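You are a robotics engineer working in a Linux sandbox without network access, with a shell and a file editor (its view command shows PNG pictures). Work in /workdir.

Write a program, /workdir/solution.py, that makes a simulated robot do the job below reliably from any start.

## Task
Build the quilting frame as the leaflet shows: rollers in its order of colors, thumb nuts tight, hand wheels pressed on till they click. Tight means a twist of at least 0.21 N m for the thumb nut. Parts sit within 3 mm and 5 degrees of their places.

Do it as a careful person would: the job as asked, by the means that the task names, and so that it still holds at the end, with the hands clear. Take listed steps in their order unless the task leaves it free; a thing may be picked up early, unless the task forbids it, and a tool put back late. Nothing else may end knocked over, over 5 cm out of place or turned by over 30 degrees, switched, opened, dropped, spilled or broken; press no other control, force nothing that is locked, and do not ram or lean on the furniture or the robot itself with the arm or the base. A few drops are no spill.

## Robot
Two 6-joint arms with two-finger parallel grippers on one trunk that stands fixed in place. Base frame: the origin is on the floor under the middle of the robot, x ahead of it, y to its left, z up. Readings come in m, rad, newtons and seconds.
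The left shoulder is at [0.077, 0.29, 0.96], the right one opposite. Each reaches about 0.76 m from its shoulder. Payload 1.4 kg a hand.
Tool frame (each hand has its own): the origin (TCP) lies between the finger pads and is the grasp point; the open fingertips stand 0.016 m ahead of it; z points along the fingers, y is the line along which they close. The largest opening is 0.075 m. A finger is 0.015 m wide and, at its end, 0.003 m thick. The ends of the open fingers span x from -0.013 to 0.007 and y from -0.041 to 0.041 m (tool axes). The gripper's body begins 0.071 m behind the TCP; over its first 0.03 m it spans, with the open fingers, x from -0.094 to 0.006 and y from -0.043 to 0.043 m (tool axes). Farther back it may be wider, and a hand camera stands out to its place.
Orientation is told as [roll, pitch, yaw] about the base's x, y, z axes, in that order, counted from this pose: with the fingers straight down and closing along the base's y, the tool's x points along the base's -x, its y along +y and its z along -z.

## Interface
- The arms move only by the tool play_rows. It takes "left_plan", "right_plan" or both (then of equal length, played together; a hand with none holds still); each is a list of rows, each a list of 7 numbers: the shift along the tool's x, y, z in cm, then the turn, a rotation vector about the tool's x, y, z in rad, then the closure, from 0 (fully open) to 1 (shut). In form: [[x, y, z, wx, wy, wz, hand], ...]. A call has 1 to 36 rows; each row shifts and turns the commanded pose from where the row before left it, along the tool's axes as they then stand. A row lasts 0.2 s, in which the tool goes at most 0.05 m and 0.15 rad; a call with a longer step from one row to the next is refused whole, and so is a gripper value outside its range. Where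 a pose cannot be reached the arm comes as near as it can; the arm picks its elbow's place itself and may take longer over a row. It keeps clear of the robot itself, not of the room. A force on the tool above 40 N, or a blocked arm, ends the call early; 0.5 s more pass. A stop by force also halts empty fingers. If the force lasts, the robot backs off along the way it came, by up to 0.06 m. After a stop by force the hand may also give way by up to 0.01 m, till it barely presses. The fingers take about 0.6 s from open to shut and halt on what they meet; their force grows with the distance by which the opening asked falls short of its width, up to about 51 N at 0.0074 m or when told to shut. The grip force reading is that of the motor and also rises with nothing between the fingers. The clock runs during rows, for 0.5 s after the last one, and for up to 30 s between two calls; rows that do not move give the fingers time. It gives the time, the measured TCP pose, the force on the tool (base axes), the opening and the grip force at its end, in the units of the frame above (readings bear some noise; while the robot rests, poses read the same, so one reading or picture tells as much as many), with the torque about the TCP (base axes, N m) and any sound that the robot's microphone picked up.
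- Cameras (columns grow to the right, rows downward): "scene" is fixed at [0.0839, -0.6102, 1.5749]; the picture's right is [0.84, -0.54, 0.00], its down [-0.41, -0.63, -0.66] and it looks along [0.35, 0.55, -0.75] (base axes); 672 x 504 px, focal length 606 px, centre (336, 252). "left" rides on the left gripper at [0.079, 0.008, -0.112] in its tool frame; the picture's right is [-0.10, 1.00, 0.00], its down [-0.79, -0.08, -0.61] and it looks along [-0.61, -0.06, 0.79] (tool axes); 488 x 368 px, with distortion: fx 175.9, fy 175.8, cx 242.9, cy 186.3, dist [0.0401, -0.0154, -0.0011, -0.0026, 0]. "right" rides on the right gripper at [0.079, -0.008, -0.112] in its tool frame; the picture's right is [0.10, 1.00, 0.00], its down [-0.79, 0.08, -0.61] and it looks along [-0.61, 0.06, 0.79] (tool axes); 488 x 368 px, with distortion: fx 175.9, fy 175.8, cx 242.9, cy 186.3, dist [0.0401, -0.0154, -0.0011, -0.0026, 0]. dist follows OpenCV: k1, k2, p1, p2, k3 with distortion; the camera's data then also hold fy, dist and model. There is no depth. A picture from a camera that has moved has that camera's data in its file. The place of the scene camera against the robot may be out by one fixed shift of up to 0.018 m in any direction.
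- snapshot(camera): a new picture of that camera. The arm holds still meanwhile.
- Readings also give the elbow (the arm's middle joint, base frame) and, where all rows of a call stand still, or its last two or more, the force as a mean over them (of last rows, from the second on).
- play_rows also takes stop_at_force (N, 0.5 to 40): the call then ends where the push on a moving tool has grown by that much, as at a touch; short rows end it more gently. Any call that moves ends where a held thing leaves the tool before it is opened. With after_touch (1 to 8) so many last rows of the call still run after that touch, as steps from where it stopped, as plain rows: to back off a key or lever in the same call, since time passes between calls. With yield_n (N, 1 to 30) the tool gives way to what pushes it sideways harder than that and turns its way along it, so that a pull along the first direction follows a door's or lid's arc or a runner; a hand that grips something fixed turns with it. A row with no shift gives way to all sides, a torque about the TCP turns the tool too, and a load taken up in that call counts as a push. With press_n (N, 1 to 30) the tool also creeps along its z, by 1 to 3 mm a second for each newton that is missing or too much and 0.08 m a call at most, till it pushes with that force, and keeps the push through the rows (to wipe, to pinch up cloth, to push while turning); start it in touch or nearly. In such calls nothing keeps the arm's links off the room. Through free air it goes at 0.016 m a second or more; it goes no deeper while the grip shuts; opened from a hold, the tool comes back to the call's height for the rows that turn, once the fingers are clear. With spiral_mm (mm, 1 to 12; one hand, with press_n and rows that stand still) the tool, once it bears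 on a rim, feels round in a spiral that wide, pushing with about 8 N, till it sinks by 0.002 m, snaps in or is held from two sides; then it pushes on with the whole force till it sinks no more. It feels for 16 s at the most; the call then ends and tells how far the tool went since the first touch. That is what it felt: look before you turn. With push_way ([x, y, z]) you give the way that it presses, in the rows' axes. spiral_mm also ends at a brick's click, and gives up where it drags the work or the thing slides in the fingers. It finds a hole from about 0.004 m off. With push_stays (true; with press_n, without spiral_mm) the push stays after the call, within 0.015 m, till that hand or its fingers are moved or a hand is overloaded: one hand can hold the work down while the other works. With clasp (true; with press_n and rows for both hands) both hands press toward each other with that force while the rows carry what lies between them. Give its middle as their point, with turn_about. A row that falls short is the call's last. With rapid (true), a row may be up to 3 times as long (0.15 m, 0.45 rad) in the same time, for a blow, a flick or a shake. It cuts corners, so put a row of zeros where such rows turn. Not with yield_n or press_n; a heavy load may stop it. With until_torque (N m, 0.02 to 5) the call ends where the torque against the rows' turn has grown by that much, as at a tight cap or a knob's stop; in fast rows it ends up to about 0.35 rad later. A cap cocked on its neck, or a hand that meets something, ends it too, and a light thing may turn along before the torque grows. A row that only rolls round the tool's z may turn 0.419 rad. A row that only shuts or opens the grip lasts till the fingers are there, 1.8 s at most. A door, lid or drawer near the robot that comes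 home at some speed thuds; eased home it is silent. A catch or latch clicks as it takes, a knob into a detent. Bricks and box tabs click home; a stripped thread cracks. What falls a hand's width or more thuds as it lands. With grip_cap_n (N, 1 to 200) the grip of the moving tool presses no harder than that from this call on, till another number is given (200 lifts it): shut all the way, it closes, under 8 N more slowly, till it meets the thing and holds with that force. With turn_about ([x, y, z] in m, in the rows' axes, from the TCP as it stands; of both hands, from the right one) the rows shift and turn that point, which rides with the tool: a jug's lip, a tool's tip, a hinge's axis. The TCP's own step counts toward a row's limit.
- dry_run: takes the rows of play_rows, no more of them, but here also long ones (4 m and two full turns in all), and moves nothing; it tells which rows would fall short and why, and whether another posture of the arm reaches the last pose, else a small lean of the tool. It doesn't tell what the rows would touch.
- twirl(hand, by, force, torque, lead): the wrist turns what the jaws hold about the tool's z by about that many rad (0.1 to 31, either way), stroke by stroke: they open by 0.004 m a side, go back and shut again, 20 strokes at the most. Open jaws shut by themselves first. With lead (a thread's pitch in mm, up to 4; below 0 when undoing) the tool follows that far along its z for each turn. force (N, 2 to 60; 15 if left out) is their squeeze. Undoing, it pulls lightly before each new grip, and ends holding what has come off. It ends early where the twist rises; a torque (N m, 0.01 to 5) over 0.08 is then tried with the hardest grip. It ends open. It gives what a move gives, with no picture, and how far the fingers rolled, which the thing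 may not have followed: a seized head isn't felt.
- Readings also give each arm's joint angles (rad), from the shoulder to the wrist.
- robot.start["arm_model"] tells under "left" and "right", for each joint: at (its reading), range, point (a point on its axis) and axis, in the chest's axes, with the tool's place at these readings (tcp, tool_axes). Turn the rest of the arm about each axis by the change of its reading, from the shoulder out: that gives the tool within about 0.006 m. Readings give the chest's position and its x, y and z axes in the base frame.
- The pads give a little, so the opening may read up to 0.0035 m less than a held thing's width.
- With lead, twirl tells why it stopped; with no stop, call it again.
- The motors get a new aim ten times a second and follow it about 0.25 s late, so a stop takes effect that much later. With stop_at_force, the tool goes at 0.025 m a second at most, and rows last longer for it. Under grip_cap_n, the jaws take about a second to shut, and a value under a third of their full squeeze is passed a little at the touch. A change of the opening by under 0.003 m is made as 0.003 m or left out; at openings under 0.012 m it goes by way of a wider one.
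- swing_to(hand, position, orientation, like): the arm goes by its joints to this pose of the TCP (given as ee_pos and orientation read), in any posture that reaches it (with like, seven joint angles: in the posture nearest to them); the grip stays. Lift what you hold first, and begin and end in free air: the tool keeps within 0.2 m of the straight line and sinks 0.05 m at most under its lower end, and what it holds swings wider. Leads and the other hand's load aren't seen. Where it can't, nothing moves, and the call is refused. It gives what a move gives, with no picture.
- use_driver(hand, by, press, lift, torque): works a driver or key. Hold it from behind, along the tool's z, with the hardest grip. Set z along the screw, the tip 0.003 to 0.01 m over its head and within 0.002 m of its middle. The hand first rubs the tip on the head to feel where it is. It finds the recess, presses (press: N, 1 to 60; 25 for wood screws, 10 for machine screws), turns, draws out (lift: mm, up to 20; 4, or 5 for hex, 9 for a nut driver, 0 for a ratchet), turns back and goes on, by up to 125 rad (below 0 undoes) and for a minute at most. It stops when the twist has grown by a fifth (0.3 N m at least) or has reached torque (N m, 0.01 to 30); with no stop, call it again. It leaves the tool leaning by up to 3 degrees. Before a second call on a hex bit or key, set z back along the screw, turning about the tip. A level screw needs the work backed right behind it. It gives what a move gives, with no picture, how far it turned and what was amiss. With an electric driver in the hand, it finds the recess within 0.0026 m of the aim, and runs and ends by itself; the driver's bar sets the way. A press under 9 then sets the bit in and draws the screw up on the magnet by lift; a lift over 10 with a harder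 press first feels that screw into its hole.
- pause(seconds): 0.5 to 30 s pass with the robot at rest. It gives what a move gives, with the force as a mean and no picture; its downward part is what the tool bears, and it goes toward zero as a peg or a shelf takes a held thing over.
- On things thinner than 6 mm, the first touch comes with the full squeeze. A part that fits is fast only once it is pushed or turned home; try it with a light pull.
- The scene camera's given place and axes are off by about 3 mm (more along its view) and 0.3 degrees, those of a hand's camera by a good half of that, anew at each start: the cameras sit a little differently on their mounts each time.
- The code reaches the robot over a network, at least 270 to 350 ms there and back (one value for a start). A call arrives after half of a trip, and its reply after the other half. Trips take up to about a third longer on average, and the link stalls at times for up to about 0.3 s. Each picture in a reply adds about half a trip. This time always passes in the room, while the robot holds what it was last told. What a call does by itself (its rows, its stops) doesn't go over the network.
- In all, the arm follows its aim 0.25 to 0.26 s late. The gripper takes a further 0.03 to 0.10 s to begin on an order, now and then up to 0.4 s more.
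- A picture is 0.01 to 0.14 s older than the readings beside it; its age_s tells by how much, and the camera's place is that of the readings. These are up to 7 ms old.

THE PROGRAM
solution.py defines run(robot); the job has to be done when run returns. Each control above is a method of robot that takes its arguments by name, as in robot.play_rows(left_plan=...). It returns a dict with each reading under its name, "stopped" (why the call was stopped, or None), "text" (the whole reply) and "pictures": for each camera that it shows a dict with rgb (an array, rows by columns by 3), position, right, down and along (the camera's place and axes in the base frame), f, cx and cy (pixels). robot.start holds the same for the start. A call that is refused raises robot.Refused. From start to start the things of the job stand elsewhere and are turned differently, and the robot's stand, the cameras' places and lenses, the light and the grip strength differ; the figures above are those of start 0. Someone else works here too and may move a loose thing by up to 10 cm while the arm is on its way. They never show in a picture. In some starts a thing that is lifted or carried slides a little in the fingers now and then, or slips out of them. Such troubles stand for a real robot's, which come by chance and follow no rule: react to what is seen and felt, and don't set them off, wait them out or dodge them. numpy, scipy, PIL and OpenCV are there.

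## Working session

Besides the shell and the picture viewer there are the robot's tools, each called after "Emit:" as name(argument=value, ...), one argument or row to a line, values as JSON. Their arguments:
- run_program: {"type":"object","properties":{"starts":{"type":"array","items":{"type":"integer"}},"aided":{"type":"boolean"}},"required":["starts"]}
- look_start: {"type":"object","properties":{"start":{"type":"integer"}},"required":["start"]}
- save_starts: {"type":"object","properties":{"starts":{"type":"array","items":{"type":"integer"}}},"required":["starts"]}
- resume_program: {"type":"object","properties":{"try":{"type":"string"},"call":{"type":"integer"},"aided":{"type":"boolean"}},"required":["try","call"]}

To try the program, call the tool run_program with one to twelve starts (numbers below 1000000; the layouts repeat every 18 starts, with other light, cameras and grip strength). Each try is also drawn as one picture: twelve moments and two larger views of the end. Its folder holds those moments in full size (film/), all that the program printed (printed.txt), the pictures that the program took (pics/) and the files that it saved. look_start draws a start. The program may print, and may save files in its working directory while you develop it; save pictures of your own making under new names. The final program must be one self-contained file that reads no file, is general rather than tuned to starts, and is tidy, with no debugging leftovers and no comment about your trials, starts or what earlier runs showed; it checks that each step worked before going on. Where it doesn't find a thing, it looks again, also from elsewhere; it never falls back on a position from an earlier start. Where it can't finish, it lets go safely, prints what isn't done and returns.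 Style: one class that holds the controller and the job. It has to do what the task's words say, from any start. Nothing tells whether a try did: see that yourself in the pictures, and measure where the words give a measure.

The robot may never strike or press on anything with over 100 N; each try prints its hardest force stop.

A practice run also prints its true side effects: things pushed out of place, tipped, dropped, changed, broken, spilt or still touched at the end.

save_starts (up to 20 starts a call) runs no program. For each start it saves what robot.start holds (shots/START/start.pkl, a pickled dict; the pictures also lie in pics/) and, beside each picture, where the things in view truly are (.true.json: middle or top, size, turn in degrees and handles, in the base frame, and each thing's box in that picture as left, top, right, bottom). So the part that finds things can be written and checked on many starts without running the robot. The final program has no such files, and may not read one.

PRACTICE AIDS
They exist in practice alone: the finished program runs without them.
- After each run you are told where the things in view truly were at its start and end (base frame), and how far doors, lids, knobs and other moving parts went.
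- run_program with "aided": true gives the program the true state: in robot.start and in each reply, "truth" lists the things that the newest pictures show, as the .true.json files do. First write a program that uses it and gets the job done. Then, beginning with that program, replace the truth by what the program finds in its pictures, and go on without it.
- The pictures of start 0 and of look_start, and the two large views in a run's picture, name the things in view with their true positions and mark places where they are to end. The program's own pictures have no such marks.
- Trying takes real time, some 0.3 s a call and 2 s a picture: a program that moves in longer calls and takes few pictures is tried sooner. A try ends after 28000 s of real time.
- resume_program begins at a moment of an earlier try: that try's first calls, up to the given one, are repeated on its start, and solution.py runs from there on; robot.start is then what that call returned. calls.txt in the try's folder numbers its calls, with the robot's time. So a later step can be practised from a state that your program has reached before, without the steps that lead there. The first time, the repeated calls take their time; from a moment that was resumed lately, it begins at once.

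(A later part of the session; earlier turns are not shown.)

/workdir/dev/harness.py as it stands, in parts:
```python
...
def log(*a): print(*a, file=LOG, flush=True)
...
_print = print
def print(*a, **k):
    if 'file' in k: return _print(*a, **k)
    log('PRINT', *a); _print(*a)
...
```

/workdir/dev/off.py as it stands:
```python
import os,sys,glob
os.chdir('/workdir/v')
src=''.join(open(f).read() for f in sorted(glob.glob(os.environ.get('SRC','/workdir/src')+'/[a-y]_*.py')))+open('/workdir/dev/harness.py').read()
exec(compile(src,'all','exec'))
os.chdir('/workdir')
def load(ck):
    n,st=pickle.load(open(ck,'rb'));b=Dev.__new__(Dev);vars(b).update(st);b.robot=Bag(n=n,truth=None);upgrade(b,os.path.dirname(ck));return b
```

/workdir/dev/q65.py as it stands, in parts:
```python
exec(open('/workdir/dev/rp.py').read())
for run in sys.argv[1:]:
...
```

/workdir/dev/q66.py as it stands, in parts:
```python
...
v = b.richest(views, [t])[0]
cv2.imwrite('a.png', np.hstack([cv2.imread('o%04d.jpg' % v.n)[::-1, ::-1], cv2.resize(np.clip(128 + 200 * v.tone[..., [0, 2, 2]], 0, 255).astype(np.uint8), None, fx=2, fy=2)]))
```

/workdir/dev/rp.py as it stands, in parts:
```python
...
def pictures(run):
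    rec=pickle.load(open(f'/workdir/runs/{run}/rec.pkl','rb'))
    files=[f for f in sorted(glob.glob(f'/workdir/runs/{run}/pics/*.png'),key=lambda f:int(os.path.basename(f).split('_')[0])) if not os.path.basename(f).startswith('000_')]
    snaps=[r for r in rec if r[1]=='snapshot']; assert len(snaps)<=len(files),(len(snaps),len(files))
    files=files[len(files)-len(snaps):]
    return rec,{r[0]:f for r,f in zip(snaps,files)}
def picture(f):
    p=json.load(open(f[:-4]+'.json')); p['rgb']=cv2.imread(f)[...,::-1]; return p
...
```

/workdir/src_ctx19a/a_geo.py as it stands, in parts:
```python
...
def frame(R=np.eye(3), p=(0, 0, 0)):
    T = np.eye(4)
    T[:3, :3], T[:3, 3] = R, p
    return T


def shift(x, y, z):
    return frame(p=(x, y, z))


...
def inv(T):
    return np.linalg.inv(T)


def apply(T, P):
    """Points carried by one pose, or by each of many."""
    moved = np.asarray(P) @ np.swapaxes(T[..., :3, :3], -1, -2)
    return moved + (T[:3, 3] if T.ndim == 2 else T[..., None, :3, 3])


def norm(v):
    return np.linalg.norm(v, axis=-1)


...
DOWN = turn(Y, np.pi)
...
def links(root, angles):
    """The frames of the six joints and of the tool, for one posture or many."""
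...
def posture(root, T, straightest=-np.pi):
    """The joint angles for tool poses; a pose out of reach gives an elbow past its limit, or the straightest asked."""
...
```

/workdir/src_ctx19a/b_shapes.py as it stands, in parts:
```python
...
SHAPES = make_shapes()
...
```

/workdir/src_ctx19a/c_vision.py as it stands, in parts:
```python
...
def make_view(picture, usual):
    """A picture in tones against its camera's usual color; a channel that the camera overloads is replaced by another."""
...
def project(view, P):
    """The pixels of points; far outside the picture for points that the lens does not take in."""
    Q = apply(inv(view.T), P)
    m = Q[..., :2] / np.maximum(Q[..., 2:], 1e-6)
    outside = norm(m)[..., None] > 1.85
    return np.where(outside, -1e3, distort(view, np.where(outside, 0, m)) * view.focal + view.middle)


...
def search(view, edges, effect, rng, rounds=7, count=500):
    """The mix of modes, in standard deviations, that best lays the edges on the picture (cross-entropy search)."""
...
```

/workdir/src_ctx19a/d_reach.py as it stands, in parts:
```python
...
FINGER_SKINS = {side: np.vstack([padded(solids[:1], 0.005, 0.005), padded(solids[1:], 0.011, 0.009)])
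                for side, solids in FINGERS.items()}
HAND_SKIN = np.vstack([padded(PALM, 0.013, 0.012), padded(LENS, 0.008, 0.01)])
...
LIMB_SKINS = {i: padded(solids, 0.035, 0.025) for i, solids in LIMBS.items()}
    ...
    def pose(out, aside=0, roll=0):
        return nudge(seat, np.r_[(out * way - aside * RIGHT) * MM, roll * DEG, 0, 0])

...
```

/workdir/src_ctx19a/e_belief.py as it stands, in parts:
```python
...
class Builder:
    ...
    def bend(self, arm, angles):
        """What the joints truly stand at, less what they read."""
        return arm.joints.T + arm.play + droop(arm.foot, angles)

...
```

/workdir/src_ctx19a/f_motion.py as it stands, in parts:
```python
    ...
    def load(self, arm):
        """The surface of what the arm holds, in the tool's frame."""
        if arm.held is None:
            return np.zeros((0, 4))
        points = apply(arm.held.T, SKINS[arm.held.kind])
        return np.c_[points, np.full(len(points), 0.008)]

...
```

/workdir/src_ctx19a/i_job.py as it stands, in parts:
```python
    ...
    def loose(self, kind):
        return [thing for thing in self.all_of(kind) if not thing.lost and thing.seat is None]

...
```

View /workdir/runs/038_start158/film.png

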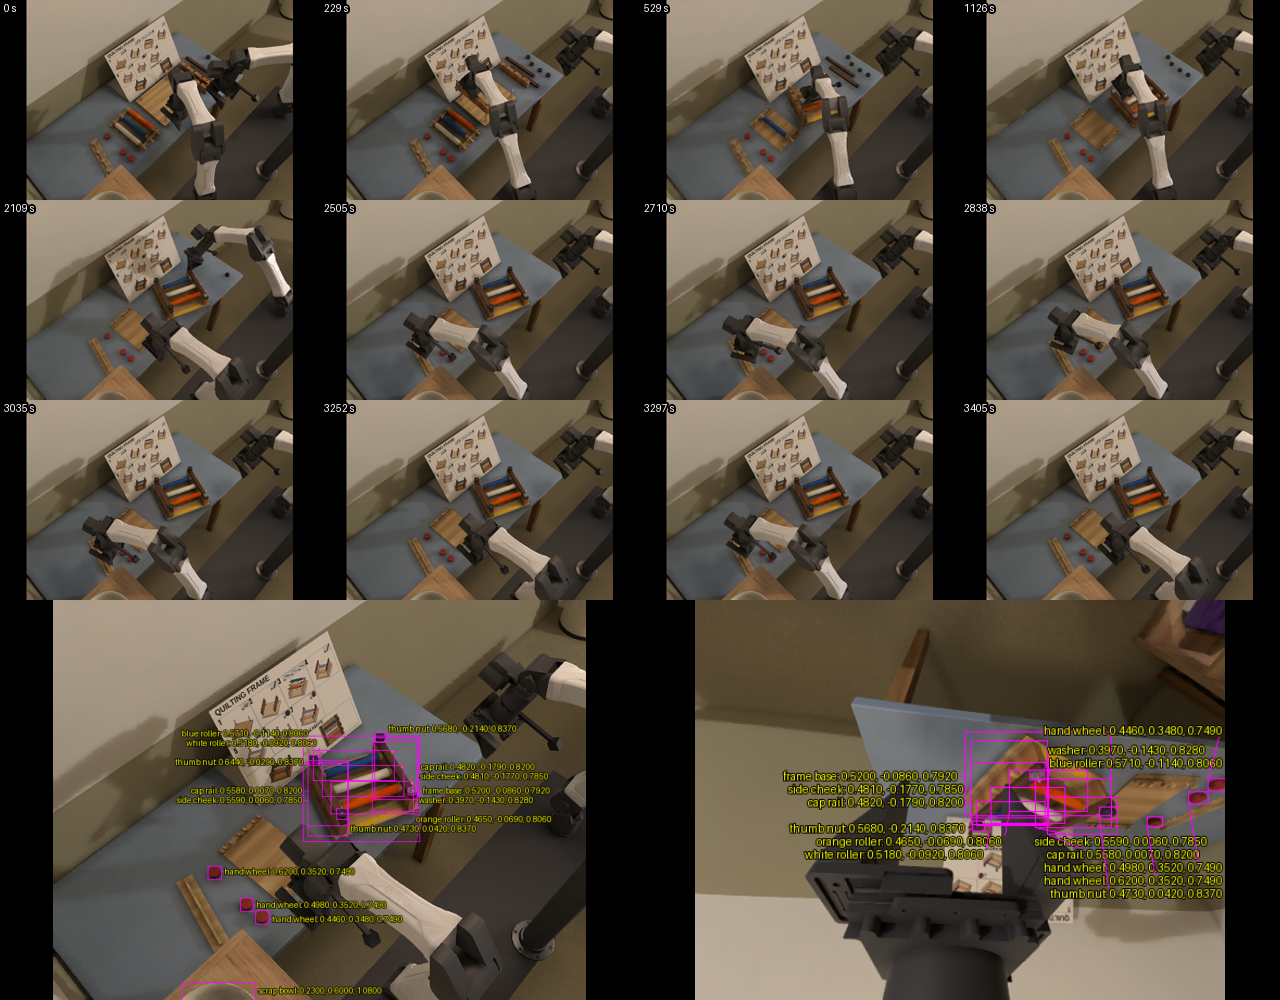

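```bash
cd /workdir && sed -n 998,1048p runs/038_start158/log.txt | cut -c1-230; grep -n "FEEL" runs/03[4578]_start*/log.txt | cut -c1-150 | wc -l; python3 - <<'EOF'
import pickle
rec=pickle.load(open('/workdir/runs/038_start158/rec.pkl','rb'))
for n,name,kw,r in rec:
    if 1000<=n<=1007: print(n,name,{k:v for k,v in kw.items() if 'plan' not in k},{k:v for k,v in r.items() if k.startswith('right') and 'joint' not in k and 'elbow' not in k or 'touch' in k or k in('t','heard')})
rec=pickle.load(open('/workdir/runs/038_start155/rec.pkl','rb'))
for n,name,kw,r in rec[-10:]:
    print(n,name,len(kw.get('right_plan',[])),len(kw.get('left_plan',[])),{k:v for k,v in r.items() if k in('t','stopped','right_ee_pos','right_joint angles') or 'reach' in k})
EOF
```

```text
[964 t=2328 w=4118] PUT nut [-0.093 -0.1    0.089]
[964 t=2328 w=4118] TAKE nut [ 0.424 -0.398  0.74 ] right merit 1.00 [-0.   0.  19.5] w 27 tilt 0
[966 t=2333 w=4122] look 966 right jump [-0.346  0.382 -0.467 -0.026  0.005  0.116] ba3/92 bl7/16 ch7/24 ch3/97 ra4/91 ra6/10 wh7/19 nu7/31 nu3/33 wa6/7
[968 t=2339 w=4125]   steer r err [ 0.4  1.3  0.   0.3 -0.3 -0.1] F [-0.7, 0.8, 1.8] z 37.1
[969 t=2339 w=4126] look 969 right jump [-0.197  0.264  0.075 -0.006 -0.072  0.125] ba1/74 bl6/20 ch4/88 ra5/60 wh8/5 nu7/37 nu4/42 wa6/12
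[970 t=2342 w=4127]   steer r err [ 0.9  0.2  0.4  0.3 -0.4 -0.2] F [-0.6, 0.9, 2.2] z 28.7
[971 t=2344 w=4128]   steer r err [ 0.8 -0.7 -0.1  0.3 -0.2 -0.4] F [-0.9, 0.7, 1.6] z 19.5
[972 t=2346 w=4130]   jaws [('r', 0, 0.0274, 59.9)]
[974 t=2348 w=4133] look 974 right jump [ 0.121  0.272 -0.341 -0.029 -0.001  0.014] ba2/89 bl7/16 ch8/19 ch4/91 ra4/85 wh7/20 nu7/31 nu2/33 wa5/6 held moved [-0.757 -0.013 -0.493 -0.036  0.28   0.001]
[976 t=2353 w=4140] look 976 right jump [-0.151 -0.329  0.083  0.167 -0.081  0.099] ba8/96 or6/18 bl5/21 ch7/9 ch2/49 ra4/100 ra5/7 cr7/51 wh7/42 st4/38 wh9/9 wh8/16 wh9/19 nu6/11 nu6/28 nu2/30 wa4/5 wa8/22 held moved [-0.281 -0.0
[976 t=2353 w=4140] look 976 right jump [-0.084 -0.509  0.167  0.145 -0.095  0.021] ba8/96 or5/19 bl5/21 ch7/9 ch2/49 ra4/100 ra5/7 cr7/51 wh7/41 st4/39 wh9/9 wh8/16 wh8/19 nu6/11 nu6/28 nu2/29 wa4/5 wa8/22 held moved [ 0.007  0. 
[976 t=2353 w=4141] look 976 right jump [-0.084 -0.509  0.167  0.145 -0.095  0.021] ba8/96 or5/19 bl5/21 ch7/9 ch2/49 ra4/100 ra5/7 cr7/51 wh7/41 st4/39 wh9/9 wh8/16 wh8/19 nu6/11 nu6/28 nu3/29 wa4/5 wa8/22 held moved [ 0.007  0. 
[976 t=2353 w=4141] HELD nut [(-6.3, array([-0.3, -0. , -0. , -0. , -0. ,  0. ])), (-7.4, array([ 0.,  0.,  0.,  0., -0., -0.])), (-7.1, array([ 0.,  0.,  0.,  0., -0., -0.]))]
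[976 t=2353 w=4141] look 976 right jump [ 0.003 -0.09  -0.087  0.014 -0.009  0.01 ] ba8/93 or5/19 bl6/23 ch6/9 ch2/49 ra4/100 ra5/8 cr7/52 wh7/43 st4/38 wh9/9 wh9/17 wh8/19 nu6/12 nu6/29 nu2/30 wa4/4 wa8/25 held moved [-0.16  -0.0
[977 t=2357 w=4145]   steer r err [ 1.5  0.1 -0.   0.5 -0.2  0. ] F [2.6, 1.0, 0.1] z 135.8
[978 t=2360 w=4147]   steer r err [ 1.5  1.7 -0.3  0.5 -0.3 -0. ] F [0.3, -1.1, 1.0] z 131.5
[979 t=2360 w=4148] look 979 right jump [ 0.181 -0.923  0.09   0.009 -0.007 -0.244] ba8/96 or6/25 bl6/21 ch7/8 ch2/55 ra4/103 ra5/5 cr7/59 wh6/36 st4/36 wh9/8 wh9/17 wh9/19 nu5/7 nu7/30 nu1/31 wa6/6 wa8/22 held moved [-0.114 -0.00
[980 t=2362 w=4150]   steer r err [ 0.4  0.1 -0.2  0.2  0.2 -0.4] F [1.2, -0.9, 1.5] z 128.6
[981 t=2364 w=4152]   steer r err [ 0.1  0.5  0.1  0.2  0.1 -0.3] F [-2.4, -1.6, 0.2] z 125.9
[982 t=2365 w=4156]   steer r err [-0.7  0.3  1.   0.2  0.2 -0.6] F [4.2, 1.8, 6.3] z 123.8
[983 t=2367 w=4162]   steer r err [-0.9  0.1  2.8  0.2  0.2 -0.5] F [1.7, 0.9, 10.5] z 122.7
[984 t=2369 w=4170]   steer r err [-1.2 -2.   4.9 -0.4  0.2 -0.3] F [-0.8, 1.0, 7.9] z 120.7
[985 t=2369 w=4173] look 985 right jump [-0.133  0.298  0.761  0.005 -0.121  0.163] ba7/90 or7/30 bl5/18 ch6/9 ch2/59 ra3/93 ra2/8 cr7/71 wh5/21 st4/43 wh9/10 wh8/19 wh9/19 nu7/3 nu7/30 nu1/29 wa5/6 wa5/6 held moved [-0.07  -0.006
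[986 t=2372 w=4182]   steer r err [-1.8 -1.8  8.8 -0.4  0.1 -0.1] F [3.1, 1.6, 21.1] z 120.6
[987 t=2372 w=4184] look 987 right jump [ 0.235  0.162  0.884  0.048 -0.173  0.033] ba7/87 or6/30 bl5/18 ch6/7 ch2/58 ra4/91 ra2/7 cr6/69 wh5/21 st4/41 wh8/8 wh8/18 wh9/21 nu7/29 nu1/28 wa5/6 wa5/4 held moved [-0.134 -0.008 -0.132
PRINT The nut catches on its way in.
[989 t=2389 w=4260] look 989 right jump [ 0.765 -1.222 -0.436 -0.208 -0.012 -0.154] ba7/93 or6/31 bl6/20 ch7/6 ch2/60 ra4/96 ra4/6 cr7/60 wh5/22 st4/35 wh8/5 wh9/19 wh8/20 nu7/30 nu1/30 wa6/6 wa7/7 held moved [-0.13  -0.008 -0.066
[989 t=2389 w=4260] FEEL [ -95.162 -102.765  102.513] [[-0.0013, 0.0, -0.0002]]
[991 t=2392 w=4269] look 991 right jump [-0.487  0.56  -0.815  0.116  0.16   0.027] ba6/90 or7/28 bl6/23 ch7/7 ch2/54 ra3/102 cr7/56 wh6/36 st4/33 wh9/5 wh9/16 wh8/18 nu5/7 nu7/28 nu3/29 wa6/5 wa8/20 held moved [ 0.     0.     0.0
[991 t=2392 w=4269] look 991 right jump [-0.752  0.69  -0.667  0.088  0.189  0.076] ba6/90 or7/27 bl6/25 ch7/7 ch2/53 ra3/103 cr7/56 wh6/37 st4/33 wh9/5 wh9/16 wh8/19 nu5/7 nu5/29 nu3/28 wa5/5 wa7/20 held moved [ 0.037 -0.001  0.0
[991 t=2392 w=4269] look 991 right jump [-0.752  0.69  -0.667  0.088  0.189  0.076] ba6/90 or7/27 bl6/25 ch7/7 ch2/53 ra3/103 cr7/56 wh6/37 st4/33 wh9/5 wh9/16 wh8/19 nu5/7 nu5/29 nu3/28 wa5/5 wa7/20 held moved [ 0.037 -0.001  0.0
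[991 t=2392 w=4269] HELD nut [(-3.9, array([ 0.,  0.,  0.,  0.,  0., -0.])), (-5.7, array([ 0., -0.,  0., -0.,  0.,  0.])), (-5.7, array([ 0., -0.,  0., -0.,  0.,  0.]))]
[991 t=2392 w=4270] look 991 right jump [-0.026  0.053 -0.083  0.013 -0.006 -0.015] ba7/80 or7/28 bl7/24 ch7/6 ch2/56 ra3/104 cr7/54 wh5/33 st4/33 wh9/5 wh9/16 wh8/19 nu5/5 nu7/27 nu2/29 wa6/5 wa8/17 held moved [-0.001 -0.    -0.0
[992 t=2397 w=4274]   steer r err [ 2.9  1.4  1.8  0.6 -0.2 -0.1] F [5.0, 2.9, 1.1] z 137.4
[993 t=2399 w=4276]   steer r err [ 2.8  0.8  2.4  0.1 -0.5  0. ] F [2.2, 0.3, 0.6] z 134.0
[994 t=2399 w=4278] look 994 right jump [ 0.152 -0.504  0.21   0.088 -0.013 -0.014] ba8/93 or6/22 bl6/20 ch6/8 ch2/55 ra4/101 ra5/5 cr7/57 wh6/37 st4/37 wh10/9 wh8/17 wh9/19 nu5/10 nu7/29 nu1/28 wa5/5 wa8/21 held moved [ 0.002  0.
[995 t=2402 w=4280]   steer r err [ 2.  -0.8  0.2 -0.2 -0.3  0. ] F [-3.0, -1.3, -0.7] z 128.8
[996 t=2403 w=4282]   steer r err [ 1.2 -1.2  0.6 -0.2 -0.2  0.1] F [1.9, -0.4, 0.9] z 126.1
[997 t=2405 w=4284]   steer r err [-0.2 -0.4 -0.8 -0.3 -0.   0.3] F [2.1, 0.2, 0.4] z 124.8
[998 t=2406 w=4285]   steer r err [ 0.1 -0.3  0.2 -0.2 -0.2  0.3] F [-0.7, 0.3, 2.0] z 122.8
[999 t=2408 w=4289]   steer r err [ 0.1 -0.3  1.1 -0.2 -0.1  0.3] F [-0.5, -1.1, 5.1] z 120.7
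[1000 t=2410 w=4296]   steer r err [-0.9 -0.3  3.7 -0.3 -0.   0.4] F [4.9, 0.9, 15.7] z 119.3
[1001 t=2410 w=4298] look 1001 right jump [ 0.171 -0.219  1.023 -0.005 -0.169 -0.008] ba7/88 or6/31 bl5/19 ch6/7 ch3/59 ra4/93 ra2/7 cr6/68 wh5/22 st4/39 wh8/8 wh8/19 wh9/20 nu7/29 nu2/27 wa6/5 wa4/4 held moved [ 0.004 -0.     0.0
[1002 t=2412 w=4307]   steer r err [-5.5 -0.6  0.9 -0.4  1.2  0.5] F [-1.9, 0.0, 2.9] z 112.5
[1003 t=2412 w=4309] look 1003 right jump [-0.502 -0.225 -0.783 -0.059  0.212  0.046] ba6/88 or7/38 bl5/20 ch4/4 ch2/60 ra4/84 ra3/5 cr7/65 wh3/16 st4/44 wh9/3 wh9/18 wh9/20 nu7/31 nu4/28 wa4/7 held moved [ 0.009  0.     0.01   0.
PRINT The nut catches on its way in.
   !! 1004 play_rows stopped in row 3 (right hand): it sank and bears again, or is held from two sides; the commanded pose is now the measured one {}
PRINT Mishap: the nut has slipped from the fingers.
   !! 1006 play_rows None {'heard': 'thud'}
[1006 t=2422 w=4355]   jaws [('r', 0.0266, 0.0263, 0.1)]
[1007 t=2424 w=4359] CHECKPOINT lost1007
68
1000 play_rows {} {'t': 2409.8, 'right_ee_pos': [0.3975, -0.1529, 0.8662], 'right_orientation': [-0.014, 0.115, 0.509], 'right_ft_force': [4.9, 0.9, 15.7], 'right_mean force': [4.2, 1.32, 15.13], 'right_wrist_torque': [0.2, -0.26, -0.01], 'right_opening': 0.0259, 'right_gripper_force': 60.2}
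1001 snapshot {'camera': 'right'} {}
1002 play_rows {} {'t': 2412.5, 'right_ee_pos': [0.3922, -0.1528, 0.8582], 'right_orientation': [0.0, 0.138, 0.512], 'right_ft_force': [-1.9, 0.0, 2.9], 'right_mean force': [-1.14, -0.4, 4.36], 'right_wrist_torque': [-0.02, 0.01, 0.0], 'right_opening': 0.0252, 'right_gripper_force': 59.6}
1003 snapshot {'camera': 'right'} {}
1004 play_rows {'press_n': 4, 'spiral_mm': 6, 'push_way': [-0.13676208109769197, 0.002213117481135505, 0.9906014512834328]} {'t': 2418.6, 'right_ee_pos': [0.391, -0.1528, 0.8504], 'right_orientation': [0.012, 0.136, 0.508], 'right_ft_force': [-0.3, 0.0, 0.8], 'right_mean force': [-0.77, 0.3, 5.19], 'right_wrist_torque': [0.0, -0.1, 0.02], 'right_opening': 0.0166, 'right_gripper_force': 60.5, 'the right tool went since the first touch': [-0.0003, 0.0003, -0.0051]}
1005 play_rows {} {'t': 2419.9, 'right_ee_pos': [0.3909, -0.1528, 0.8505], 'right_orientation': [0.012, 0.138, 0.508], 'right_ft_force': [0.2, 0.1, 0.3], 'right_mean force': [0.04, 0.6, 1.52], 'right_wrist_torque': [-0.03, -0.08, 0.03], 'right_opening': 0.0166, 'right_gripper_force': 59.9}
1006 play_rows {} {'t': 2421.6, 'right_ee_pos': [0.3907, -0.1526, 0.8506], 'right_orientation': [0.014, 0.138, 0.508], 'right_ft_force': [-0.8, -0.3, 0.6], 'right_mean force': [-0.81, 0.07, 0.66], 'right_wrist_torque': [-0.01, 0.04, 0.0], 'right_opening': 0.0263, 'right_gripper_force': 0.1, 'heard': 'thud'}
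1007 play_rows {} {'t': 2423.8, 'right_ee_pos': [0.3916, -0.1534, 0.8982], 'right_orientation': [0.014, 0.14, 0.506], 'right_ft_force': [0.5, 0.8, -2.7], 'right_mean force': [0.43, 0.29, -1.8], 'right_wrist_torque': [0.02, -0.04, -0.01], 'right_opening': 0.0263, 'right_gripper_force': 0.1}
15 snapshot 0 0 {'stopped': None}
16 play_rows 11 0 {'stopped': None, 't': 64.3, 'right_ee_pos': [0.576, -0.0242, 0.8437], 'right_joint angles': [0.398, 0.99, 0.0, 1.002, 0.569, 1.131, -0.417]}
17 snapshot 0 0 {'stopped': None}
18 play_rows 8 0 {'stopped': None, 't': 67.3, 'right_ee_pos': [0.617, -0.0585, 0.8452], 'right_joint angles': [0.319, 1.108, 0.0, 0.775, 0.665, 1.133, -0.422]}
19 snapshot 0 0 {'stopped': None}
20 play_rows 16 0 {'stopped': None, 't': 71.8, 'right_ee_pos': [0.6363, -0.0594, 0.8414], 'right_joint angles': [0.41, 1.115, 0.0, 0.775, 0.585, 1.71, 0.328]}
21 snapshot 0 0 {'stopped': None}
22 play_rows 36 0 {'stopped': None, 't': 79.6, 'right_ee_pos': [0.1952, -0.2967, 0.8573], 'right_joint angles': [0.112, -0.309, 0.0, 2.581, 0.826, 1.552, -0.346], 'right hand out of reach, approached as far as the arm can': "row 32 (row 32: the arm would meet the robot's body; short by 0.011 m and 0.017 rad)"}
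23 play_rows 7 0 {'stopped': None, 't': 81.8, 'right_ee_pos': [0.1936, -0.2976, 0.9057], 'right_joint angles': [0.108, -0.394, 0.0, 2.428, 1.066, 1.552, -0.353]}
24 play_rows 17 0 {'stopped': None, 't': 86.1, 'right_ee_pos': [0.2272, -0.461, 0.982], 'right_joint angles': [-0.799, -0.234, 0.0, 2.012, 1.096, 1.545, 0.079]}
```

```bash
cd /workdir && python3 - <<'EOF'
import cv2,numpy as np
R='runs/038_start158/'
ims=[]
for n in (966,969,974,976,979,987,994,1003):
    im=cv2.imread(R+'o%04d.jpg'%n); h,w=im.shape[:2]
    c=im[200:440,340:660] if n>970 else im[220:460,340:660]
    c=cv2.resize(c,None,fx=1.25,fy=1.25,interpolation=cv2.INTER_CUBIC); c=np.clip(c.astype(float)*1.8,0,255).astype(np.uint8)
    cv2.putText(c,str(n),(5,20),0,.6,(255,255,255),2); ims.append(c)
cv2.imwrite('v/a.png',np.vstack([np.hstack(ims[:4]),np.hstack(ims[4:])]))
EOF
```

```text
(no output)
```

View /workdir/v/a.png

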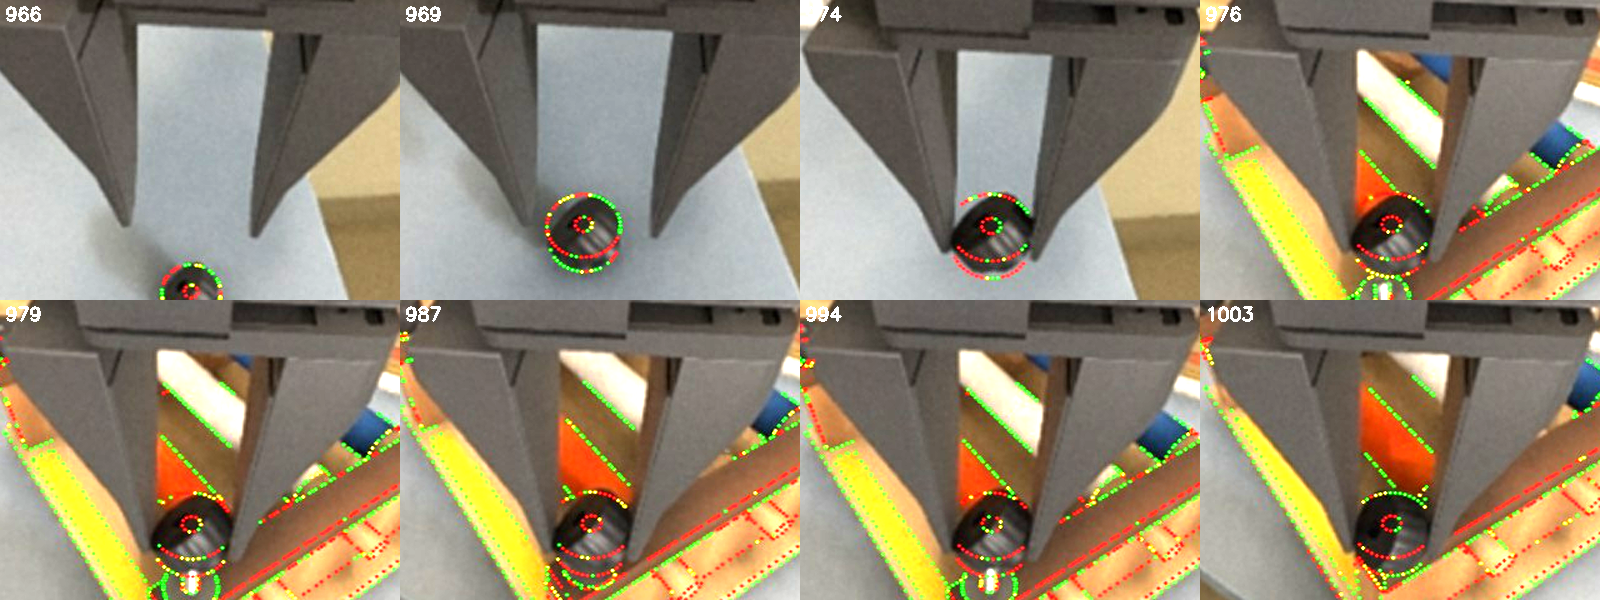

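```bash
cd /workdir && cat > dev/q73.py <<'EOF'
import re,glob,sys,collections
import numpy as np
rows=collections.defaultdict(list)
for f in sorted(glob.glob('/workdir/runs/03[4578]_start*/log.txt')):
    L=open(f).read().split('\n')
    for i,l in enumerate(L):
        m=re.search(r'\] TAKE (nut|wheel|washer) .*tilt (\d+)',l)
        if not m: continue
        k=m.group(1)[:2]; looks=[]
        for l2 in L[i+1:i+22]:
            if 'TAKE' in l2 or 'PRINT' in l2 or 'PUT' in l2: break
            if ' look ' in l2 and 'scene' not in l2:
                n=re.search(r'look (\d+)',l2).group(1)
                v=[(int(b),int(a)) for a,b in re.findall(k+r'(\d+)/(\d+)',l2) if k!='wh' or int(b)<62]
                if v:
                    if looks and looks[-1][0]==n: looks.pop()
                    looks.append((n,max(v)))
        rows[m.group(1)].append((f.split('/')[3],l.split()[0][1:],[x[1][1] for x in looks[:5]]))
for k,r in rows.items():
    print(k,len(r))
    for j in range(5):
        print('  ',j,np.bincount([x[2][j] for x in r if len(x[2])>j],minlength=11))
    if k!='washer': print([x for x in r if len(x[2])>2 and (min(x[2][:2])<=4 or sorted(x[2][2:])[-1]<=4)])
EOF
python3 dev/q73.py; grep -n "TAKE\|SLIDE\|DRAG\|!!" runs/038_start158/log.txt | cut -c1-130 | head -32; python3 - <<'EOF'
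exec(open('/workdir/dev/off.py').read())
for ck in ('survey','k2','k5','k7','k11','k12','k13','k14'):
    b=load(f'runs/038_start158/ck_{ck}.pkl'); _print(ck,b.robot.n,[(t.T[:2,3].round(3).tolist(),round(t.match,2),round(t.shown)) for t in b.loose('nut')])
EOF
```

```text
washer 184
   0 [ 0  2  0  1  3 16 29 39 46 46  0]
   1 [ 0  0  3  4  6 25 49 46 41  6  0]
   2 [ 0  6  4  2  9 12 29 43 43 24  1]
   3 [ 0  0  2  2  3  8  8 18 37 48 46]
   4 [ 0  1  3  1  1  5 14 19 35 52 41]
nut 169
   0 [ 0  0  1  2  1  9 33 83 40  0  0]
   1 [ 7  0  0  3 16 23 43 44 29  3  0]
   2 [ 0  1  1  2  3 18 33 46 24 28  4]
   3 [ 0  2 10  5 22 14 14 32 18 26 17]
   4 [ 0  4  7  8 21 16 23 23 15 33 10]
[('034_start110', '442', [7, 4, 9, 9, 9]), ('034_start113', '476', [8, 4, 8, 10, 9]), ('034_start115', '513', [7, 4, 8, 9, 9]), ('034_start118', '650', [5, 3, 5, 2, 1]), ('034_start122', '547', [8, 4, 5, 10, 10]), ('034_start125', '627', [6, 4, 5, 6, 6]), ('035_start126', '874', [6, 5, 3, 2, 4]), ('035_start131', '625', [7, 4, 6, 3, 2]), ('035_start133', '730', [6, 4, 5, 6, 7]), ('037_start140', '756', [5, 4, 5, 7, 7]), ('037_start146', '994', [3, 6, 3, 4, 4]), ('037_start149', '484', [7, 4, 9, 10, 10]), ('038_start150', '671', [5, 4, 5, 3, 3]), ('038_start153', '460', [8, 4, 8, 10, 10]), ('038_start154', '657', [4, 3, 5, 2, 3]), ('038_start154', '924', [5, 6, 4, 4, 3]), ('038_start158', '511', [7, 4, 6, 10, 10]), ('038_start158', '808', [2, 0, 1, 7, 5]), ('038_start158', '964', [3, 4, 2, 2, 1]), ('038_start159', '753', [7, 4, 4, 7, 7]), ('038_start160', '1062', [6, 4, 5, 7, 6])]
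wheel 235
   0 [ 0  2  4  3  2 10 46 87 58 21  2]
   1 [ 2  1  0  1  5  9 63 73 54 19  6]
   2 [ 0  0  3  1  5 14 29 42 85 44  5]
   3 [ 4 14 21 35 22 29 28 23 16 29  2]
   4 [ 2  7 26 35 27 20 12 39 32  4  0]
[('034_start112', '1200', [4, 5, 4, 4, 7]), ('034_start115', '1192', [3, 5, 7, 6, 4]), ('034_start115', '1212', [7, 9, 4, 3]), ('034_start118', '1096', [6, 4, 6, 9, 8]), ('035_start127', '1132', [5, 6, 3, 1, 4]), ('035_start133', '1070', [8, 6, 4, 3, 3]), ('035_start133', '1118', [2, 4, 5, 4, 1]), ('037_start139', '1282', [3, 5, 6, 3, 5]), ('037_start140', '1176', [3, 3, 6]), ('037_start142', '1384', [2, 6, 2]), ('037_start145', '1194', [5, 4, 5, 1, 0]), ('038_start150', '1232', [2, 1, 4]), ('038_start151', '1134', [2, 7, 7]), ('038_start157', '1159', [5, 4, 5, 0, 3]), ('038_start159', '1134', [4, 6, 8, 8, 1]), ('038_start160', '1443', [1, 10, 2]), ('038_start161', '1096', [5, 4, 6, 0, 1])]
101:[35 t=114 w=352] TAKE cheek [ 0.541 -0.2    0.74 ] right merit 0.77 [-1.035  0.    39.864] w 20 tilt 15
123:[55 t=193 w=411] TAKE cheek [ 0.404 -0.058  0.74 ] left merit 0.79 [-1.69   0.    39.625] w 20 tilt 25
160:[88 t=268 w=487] TAKE cheek [ 0.563 -0.246  0.74 ] right merit 0.79 [-2.     0.    39.464] w 20 tilt 30
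196:[121 t=341 w=581] SLIDE (array([ 0.516, -0.035]), -24) [0.69]
212:[143 t=401 w=639] TAKE orange [0.557 0.171 0.76 ] left merit 0.92 [-1.736  0.     9.848] w 25 tilt 14
248:[175 t=467 w=715] TAKE white [0.551 0.274 0.76 ] left merit 0.91 [-1.736  0.     9.848] w 25 tilt 10
283:[205 t=531 w=791] TAKE blue [0.554 0.222 0.76 ] left merit 0.88 [-1.736  0.     9.848] w 25 tilt 10
318:[236 t=593 w=897] SLIDE (array([ 0.501, -0.055]), -8) [0.62]
344:[272 t=688 w=1009] TAKE rail [ 0.518 -0.29   0.74 ] right merit 0.85 [-27.071   0.     19.263] w 20 tilt 45
390:[317 t=784 w=1103] TAKE rail [ 0.584 -0.333  0.74 ] right merit 0.84 [-23.42    0.     20.429] w 20 tilt 20
426:[348 t=841 w=1165] TAKE washer [0.635 0.422 0.755] left merit 1.00 [-5.915  0.    11.049] w 22 tilt 40
474:[390 t=923 w=1265] TAKE washer [0.531 0.447 0.755] left merit 0.77 [-8.011  0.     9.609] w 22 tilt 55
505:[418 t=980 w=1325] TAKE washer [0.583 0.434 0.755] left merit 1.00 [-2.969  0.    12.157] w 22 tilt 20
536:[446 t=1036 w=1385] TAKE washer [0.478 0.459 0.755] left merit 0.53 [-8.011  0.     9.609] w 22 tilt 55
582:[486 t=1110 w=1492] SLIDE (array([ 0.486, -0.015]), 0) [1.08]
600:[511 t=1175 w=1586] TAKE nut [ 0.597 -0.425  0.74 ] right merit 0.53 [-8.192  0.    18.411] w 27 tilt 55
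737:   !! 671 play_rows stopped in row 5 (left hand): the torque grew by the amount asked; the commanded pose is now the measured 
743:   !! 677 play_rows stopped in row 3 (left hand): the torque grew by the amount asked; the commanded pose is now the measured 
751:[682 t=1582 w=2418] TAKE nut [ 0.546 -0.397  0.74 ] right merit 1.00 [-5.     0.    20.856] w 27 tilt 30
830:   !! 774 play_rows stopped in row 20 (left hand): the torque grew by the amount asked; the commanded pose is now the measured
836:   !! 780 play_rows stopped in row 3 (left hand): the torque grew by the amount asked; the commanded pose is now the measured 
841:[783 t=1882 w=3111] SLIDE (array([ 0.517, -0.085]), -24) [1.17]
859:[808 t=1951 w=3240] TAKE nut [ 0.481 -0.394  0.74 ] right merit 1.00 [-4.226  0.    20.959] w 27 tilt 25
985:   !! 953 play_rows stopped in row 35 (right hand): the torque grew by the amount asked; the commanded pose is now the measure
991:   !! 959 play_rows stopped in row 3 (right hand): the torque grew by the amount asked; the commanded pose is now the measured
999:[964 t=2328 w=4118] TAKE nut [ 0.424 -0.398  0.74 ] right merit 1.00 [-0.   0.  19.5] w 27 tilt 0
1044:   !! 1004 play_rows stopped in row 3 (right hand): it sank and bears again, or is held from two sides; the commanded pose is
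1046:   !! 1006 play_rows None {'heard': 'thud'}
survey 35 [([0.545, -0.396], 0.0, 0), ([0.596, -0.424], 0.0, 0), ([0.481, -0.393], 0.0, 0), ([0.424, -0.397], 0.0, 0)]
k2 121 [([0.545, -0.396], 0.0, 0), ([0.597, -0.425], 0.0, 0), ([0.481, -0.393], 0.0, 0), ([0.424, -0.398], 0.0, 0)]
k5 236 [([0.545, -0.396], 0.0, 0), ([0.596, -0.425], 0.0, 0), ([0.481, -0.393], 0.0, 0), ([0.424, -0.398], 0.0, 0)]
k7 348 [([0.545, -0.396], 0.89, 27), ([0.596, -0.425], 0.91, 22), ([0.481, -0.393], 0.83, 40), ([0.424, -0.398], 0.79, 30)]
k11 511 [([0.546, -0.396], 0.72, 21), ([0.597, -0.425], 0.65, 19), ([0.481, -0.394], 0.0, 0), ([0.424, -0.398], 0.0, 0)]
k12 682 [([0.546, -0.397], 0.0, 0), ([0.481, -0.394], 0.0, 0), ([0.424, -0.398], 0.0, 0)]
k13 808 [([0.481, -0.394], 0.0, 0), ([0.424, -0.399], 0.0, 0)]
k14 1247 []
```

```bash
cd /workdir && awk 'NR>=582 && NR<=870' runs/038_start158/log.txt | grep -v steer | grep " right \|scene\|SLIDE\|TAKE\|jaws \[('r" | sed -E 's/jump \[[^]]*\]//; s/ (ba|or|bl|ch|ra|cr|wh|st|wa)[0-9]+\/[0-9]+//g' | cut -c1-150 | head -60
```

```text
[486 t=1110 w=1492] SLIDE (array([ 0.486, -0.015]), 0) [1.08]
[495 t=1141 w=1508] look 495 right  nu9/26 nu9/21 nu9/35 nu8/42
[498 t=1147 w=1512] look 498 right  nu9/28 nu9/24 nu8/40 nu8/20
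[508 t=1164 w=1579] look 508 right  nu9/32 nu9/26 nu8/42 nu7/10
[511 t=1175 w=1586] TAKE nut [ 0.597 -0.425  0.74 ] right merit 0.53 [-8.192  0.    18.411] w 27 tilt 55
[514 t=1188 w=1595] look 514 right  nu5/37 nu7/49
[517 t=1193 w=1600] look 517 right  nu7/46 nu8/27 nu4/53
[520 t=1200 w=1606]   jaws [('r', 0, 0.0252, 60.4)]
[522 t=1202 w=1611] look 522 right  nu6/47 nu10/23 held moved [-0.087 -0.003  0.075  0.181  0.005 -0.259]
[524 t=1210 w=1623] look 524 right  nu10/23 held moved [ 0.073  0.003  0.041  0.097  0.512 -0.138]
[524 t=1210 w=1623] look 524 right  nu10/24 held moved [ 0.321  0.018  0.105  0.1    1.025 -0.144]
[524 t=1210 w=1623] look 524 right  nu10/24 held moved [ 0.326  0.017  0.094  0.099  1.06  -0.142]
[524 t=1210 w=1624] look 524 right  nu10/23 held moved [-0.016  0.002  0.078  0.041  0.218 -0.061]
[527 t=1215 w=1633] look 527 right  nu10/23 held moved [-0.036  0.003  0.071  0.029  0.18  -0.045]
[536 t=1230 w=1660] look 536 right  nu10/22 held moved [-0.029  0.007  0.105  0.015  0.128 -0.024]
[538 t=1232 w=1672] look 538 right  nu10/22 held moved [-0.126  0.008  0.02   0.013  0.421 -0.02 ]
[539 t=1235 w=1678]   jaws [('r', 0.0366, 0.0371, 0.1)]
[541 t=1237 w=1681] look 541 right  nu9/41
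[682 t=1582 w=2418] TAKE nut [ 0.546 -0.397  0.74 ] right merit 1.00 [-5.     0.    20.856] w 27 tilt 30
[685 t=1593 w=2425] look 685 right  nu8/41 nu5/38
[688 t=1598 w=2429] look 688 right  nu7/37 nu5/50
[691 t=1605 w=2433]   jaws [('r', 0, 0.0256, 60.1)]
[693 t=1607 w=2437] look 693 right  nu8/31 nu5/44 held moved [-0.04   0.012  0.223 -0.03   0.191  0.017]
[695 t=1615 w=2447] look 695 right  nu5/28 nu8/21 held moved [-0.029  0.019  0.094  0.045  0.263 -0.027]
[695 t=1615 w=2447] look 695 right  nu4/23 nu7/21 held moved [-0.002 -0.     0.001 -0.001  0.003  0.001]
[695 t=1615 w=2448] look 695 right  nu4/25 nu7/21 held moved [-0.002 -0.     0.001 -0.001  0.003  0.001]
[695 t=1615 w=2448] look 695 right  nu5/27 nu8/22 held moved [-0.031  0.015  0.046 -0.003  0.049  0.002]
[698 t=1621 w=2455] look 698 right  nu5/30 nu8/20 held moved [-0.037  0.02  -0.012 -0.025 -0.048  0.015]
[704 t=1630 w=2480] look 704 right  nu6/30 nu8/19 held moved [ 0.055 -0.002 -0.125 -0.02  -0.097  0.012]
[706 t=1633 w=2493] look 706 right  nu6/28 nu8/18 held moved [ 0.088 -0.003 -0.015  0.017  0.122 -0.01 ]
[707 t=1636 w=2499]   jaws [('r', 0.0366, 0.0364, 0.1)]
[709 t=1638 w=2502] look 709 right  nu5/34 nu8/19
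[783 t=1882 w=3111] SLIDE (array([ 0.517, -0.085]), -24) [1.17]
[792 t=1915 w=3134] look 792 right  nu1/12 nu8/20 nu7/34
[795 t=1921 w=3138] look 795 right  nu8/23
[805 t=1939 w=3230] look 805 right  nu8/21 nu7/29 nu2/39
[808 t=1951 w=3239] look 808 right  nu5/13 nu7/12
[808 t=1951 w=3240] TAKE nut [ 0.481 -0.394  0.74 ] right merit 1.00 [-4.226  0.    20.959] w 27 tilt 25
[810 t=1957 w=3244] look 810 right  nu9/4 nu7/38 nu2/49
[813 t=1962 w=3248] look 813 right  nu7/40 nu0/50
[816 t=1969 w=3253]   jaws [('r', 0, 0.0256, 60.0)]
[818 t=1971 w=3258] look 818 right  nu7/29 nu1/50 held moved [-0.469  0.022  0.23   0.038  1.062 -0.02 ]
[820 t=1976 w=3265] look 820 right  nu7/22 nu7/30 held moved [-0.131  0.021  0.226 -0.01   0.426  0.004]
[820 t=1976 w=3265] look 820 right  nu7/22 nu7/30 held moved [-0.093  0.071  0.195 -0.007  0.6    0.004]
[820 t=1976 w=3265] look 820 right  nu7/22 nu7/30 held moved [-0.218  0.069  0.363  0.     0.374  0.001]
```

```bash
cd /workdir && cat > dev/q74.py <<'EOF'
exec(open('/workdir/dev/rp.py').read())
run='038_start158'; b=load(f'runs/{run}/ck_k12.pkl'); rec,pics=pictures(run)
P=np.array([0.424,-0.398,0.748]); tiles=[]
for n,f in pics.items():
    if n<480 or n>970: continue
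    p=picture(f); cam=[r for r in rec if r[0]==n][0][2]['camera']
    v=make_view(p,np.float32([95,86,72]))
    if cam!='scene':
        a=b.arms[cam]; a.angles=posture(a.foot,v.T@inv(a.mount)); v.T=b.pose(a.lens)
    else: v.T=b.pose(b.scene)
    if apply(inv(v.T),P)[2]<0.03: continue
    u=project(v,P[None])[0]; d=norm(v.T[:3,3]-P); r=int(max(8,p['f']*0.035/d))
    if u[0]<r or u[1]<r or u[0]>v.size[0]-r or u[1]>v.size[1]-r: continue
    c=p['rgb'][int(u[1])-r:int(u[1])+r,int(u[0])-r:int(u[0])+r,::-1]
    c=cv2.resize(c,(150,150),interpolation=cv2.INTER_CUBIC); c=np.clip(c*1.8,0,255).astype(np.uint8)
    if cam!='scene': c=c[::-1,::-1].copy()
    cv2.putText(c,f'{n}{cam[0]}',(3,15),0,.5,(0,255,255),1); tiles.append(c)
tiles=tiles[:40]; tiles+=[0*tiles[0]]*(-len(tiles)%8)
cv2.imwrite('v/a.png',np.vstack([np.hstack(tiles[i:i+8]) for i in range(0,len(tiles),8)]))
EOF
python3 dev/q74.py; sed -n 838,858p runs/038_start158/log.txt | cut -c1-200
```

```text
[781 t=1880 w=3097]   jaws [('l', 0.0586, 0.059, 0.0)]
[783 t=1882 w=3099] look 783 left jump [-0.305  0.024  0.649 -0.14   0.003 -0.018] ba9/123 or9/83 bl9/113 ch4/52 ra5/93 cr6/80 wh6/106 st1/5 wh8/15 wh7/13 nu4/36 nu6/39 wa5/7
[783 t=1882 w=3099] CHECKPOINT k13
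[783 t=1882 w=3111] SLIDE (array([ 0.517, -0.085]), -24) [1.17]
[785 t=1899 w=3122] look 785 left jump [-0.387  0.256 -0.787 -0.067  0.028 -0.031] ba5/69 or8/188 bl9/93 ch2/57 ra8/77 ra4/63 cr7/203 wh7/131 st4/78 wh7/27 wh8/33 nu3/49 nu7/20 wa7/9 wa5/4
[787 t=1904 w=3125]   steer l err [-0.6 -0.1 -0.3 -0.2  0.   0. ] F [-0.4, -0.5, 2.8] z 108.2
[788 t=1904 w=3126] look 788 left jump [ 0.311 -0.414  0.813 -0.048 -0.12  -0.04 ] ba8/129 or7/169 bl7/104 ch4/9 ch4/54 ra8/75 ra7/71 cr6/212 wh7/149 st6/47 wh7/29 wh10/6 nu4/47 nu7/17 wa6/8 wa1/9 wa3
[789 t=1908 w=3128]   steer l err [ 0.4  0.8  0.5 -0.1 -0.1  0.1] F [-1.0, 0.3, 3.1] z 101.4
[790 t=1910 w=3130]   steer l err [ 0.1  1.2 -1.1  0.  -0.   0.1] F [-0.7, -0.2, 2.4] z 92.2
[792 t=1915 w=3134] look 792 right jump [-0.96  -0.536 -0.224  0.068 -0.06  -0.043] ba8/196 or9/160 bl9/96 ch6/82 ch1/13 ra1/93 ra4/73 cr7/24 wh7/123 nu1/12 nu8/20 nu7/34 wa6/11 wa8/5 wa6/4 wa8/44
[794 t=1921 w=3137]   steer r err [ 1.7  1.8  1.5  0.5 -0.5  0.1] F [-1.8, -1.9, 1.5] z 109.6
[795 t=1921 w=3138] look 795 right jump [-0.131 -0.214  1.002 -0.147 -0.039 -0.075] ba8/238 or8/210 bl7/96 ch6/69 ch1/21 ra2/95 ra4/64 cr4/20 wh8/141 nu8/23 wa4/10 wa3/6 wa7/40
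[796 t=1924 w=3140]   steer r err [ 1.8  0.9  0.1  0.3 -0.5 -0. ] F [0.8, 0.7, 2.2] z 100.6
[797 t=1926 w=3141]   steer r err [ 1.3  0.5  0.2  0.4 -0.6 -0. ] F [0.3, -0.3, 1.2] z 93.1
[798 t=1928 w=3148]   jaws [('l', 0, 0.0194, 60.1), ('r', 0, 0.0187, 59.4)]
[802 t=1936 w=3226]   jaws [('l', 0.034, 0.0346, 0.0), ('r', 0.034, 0.0338, 0.0)]
[804 t=1939 w=3229] look 804 left jump [ 0.073  0.102 -1.409  0.212 -0.066  0.193] ba8/53 or8/180 bl9/104 ch2/69 ra7/86 ra3/61 cr8/103 wh7/138 nu4/37 nu8/20 nu8/25 wa4/10 wa6/5
[805 t=1939 w=3230] look 805 right jump [ 0.377  0.108 -0.127  0.071 -0.133  0.076] ba7/118 or8/173 bl9/102 ch4/93 ra4/78 ra5/100 cr9/47 wh8/129 nu8/21 nu7/29 nu2/39 wa4/12 wa6/5 wa9/40
[808 t=1951 w=3239] look 808 right jump [-0.125  0.524 -2.11   0.031  0.035  0.008] ba5/149 or7/60 bl4/21 ch4/50 ch2/123 ra3/147 ra5/54 cr9/21 wh6/28 st7/29 wh8/9 wh7/7 nu5/13 nu7/12 wa7/17 wa2/3 wa5/
[808 t=1951 w=3239] CHECKPOINT k13
[808 t=1951 w=3239] PUT nut [ 0.093 -0.1    0.089]
```

View /workdir/v/a.png

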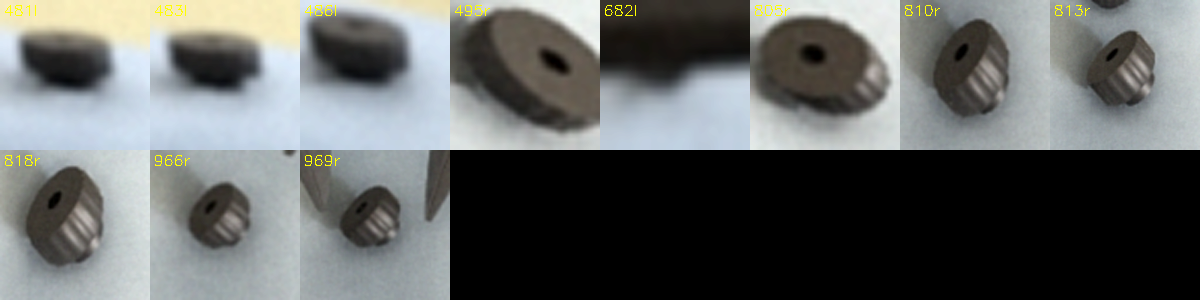

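```bash
cd /workdir && grep -n "LIES" src/b_shapes.py; cat > dev/q75.py <<'EOF'
exec(open('/workdir/dev/rp.py').read())
run='038_start158'; b=load(f'runs/{run}/ck_k12.pkl'); rec,pics=pictures(run); a=b.arms['right']
nut=min(b.loose('nut'),key=lambda t:t.T[0,3]); body=[(shift(0,0,.3)@nut.T,SHAPES['nut'])]; P=nut.T[:3,3]+(0,0,.008)
last=None
for n,name,kw,r in rec:
    if name!='play_rows': continue
    T=frame(Rotation.from_euler('xyz',r['right_orientation']).as_matrix(),r['right_ee_pos'])@DOWN
    if 505<=n<=795 and 'right_plan' in kw:
        Ts=[last]
        for row in kw['right_plan']: Ts.append(Ts[-1]@frame(Rotation.from_rotvec(row[3:6]).as_matrix(),np.array(row[:3])/100))
        q=posture(a.foot,np.array(Ts)); q=q+b.bend(a,q); F=links(a.root.T,q)
        d={'hand':norm(apply(F[-1],HAND_SKIN[:,:3])-P).min()}
        for s,p in FINGER_SKINS.items(): d['f%d'%s]=norm(apply(F[-1]@shift(0,s*r['right_opening']/2,0),p[:,:3])-P).min()
        for i,p in LIMB_SKINS.items(): d['l%d'%i]=norm(apply(F[i],p[:,:3])-P).min()
        k=min(d,key=d.get)
        if d[k]<.09: _print(n,len(Ts),k,round(d[k]*1e3),r.get('heard'),r['right_ft_force'])
    if r.get('heard'): _print(n,r['heard'])
    last=T
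EOF
python3 dev/q75.py
```

```text
160:LIES = {kind: [resting(solids, roll) for roll in ROLLS.get(kind, (0,))] for kind, solids in SHAPES.items()}
161:LIES.update(base=[np.eye(4)], leaflet=[np.eye(4)])
163:         for kind, poses in LIES.items()}
513 27 hand 69 None [-4.7, 1.4, 1.9]
515 7 hand 27 None [-0.1, 0.0, 2.7]
516 9 hand 23 None [-1.8, 1.1, 2.3]
518 8 hand 18 None [-2.4, 0.2, 2.5]
519 8 hand 18 None [0.7, 0.7, 2.5]
520 4 hand 22 None [-4.5, 1.2, 3.9]
521 9 hand 22 None [1.2, 0.9, -3.2]
523 28 hand 58 None [-6.7, -3.7, 0.6]
686 7 hand 87 None [0.7, 0.2, 2.1]
687 8 hand 77 None [-5.6, 1.4, 0.6]
689 9 hand 68 None [0.7, -0.2, 1.4]
690 7 hand 60 None [0.4, -0.2, 1.7]
691 4 hand 59 None [-1.6, 0.5, 2.7]
692 9 hand 59 None [0.2, 0.9, -3.1]
1006 thud
```

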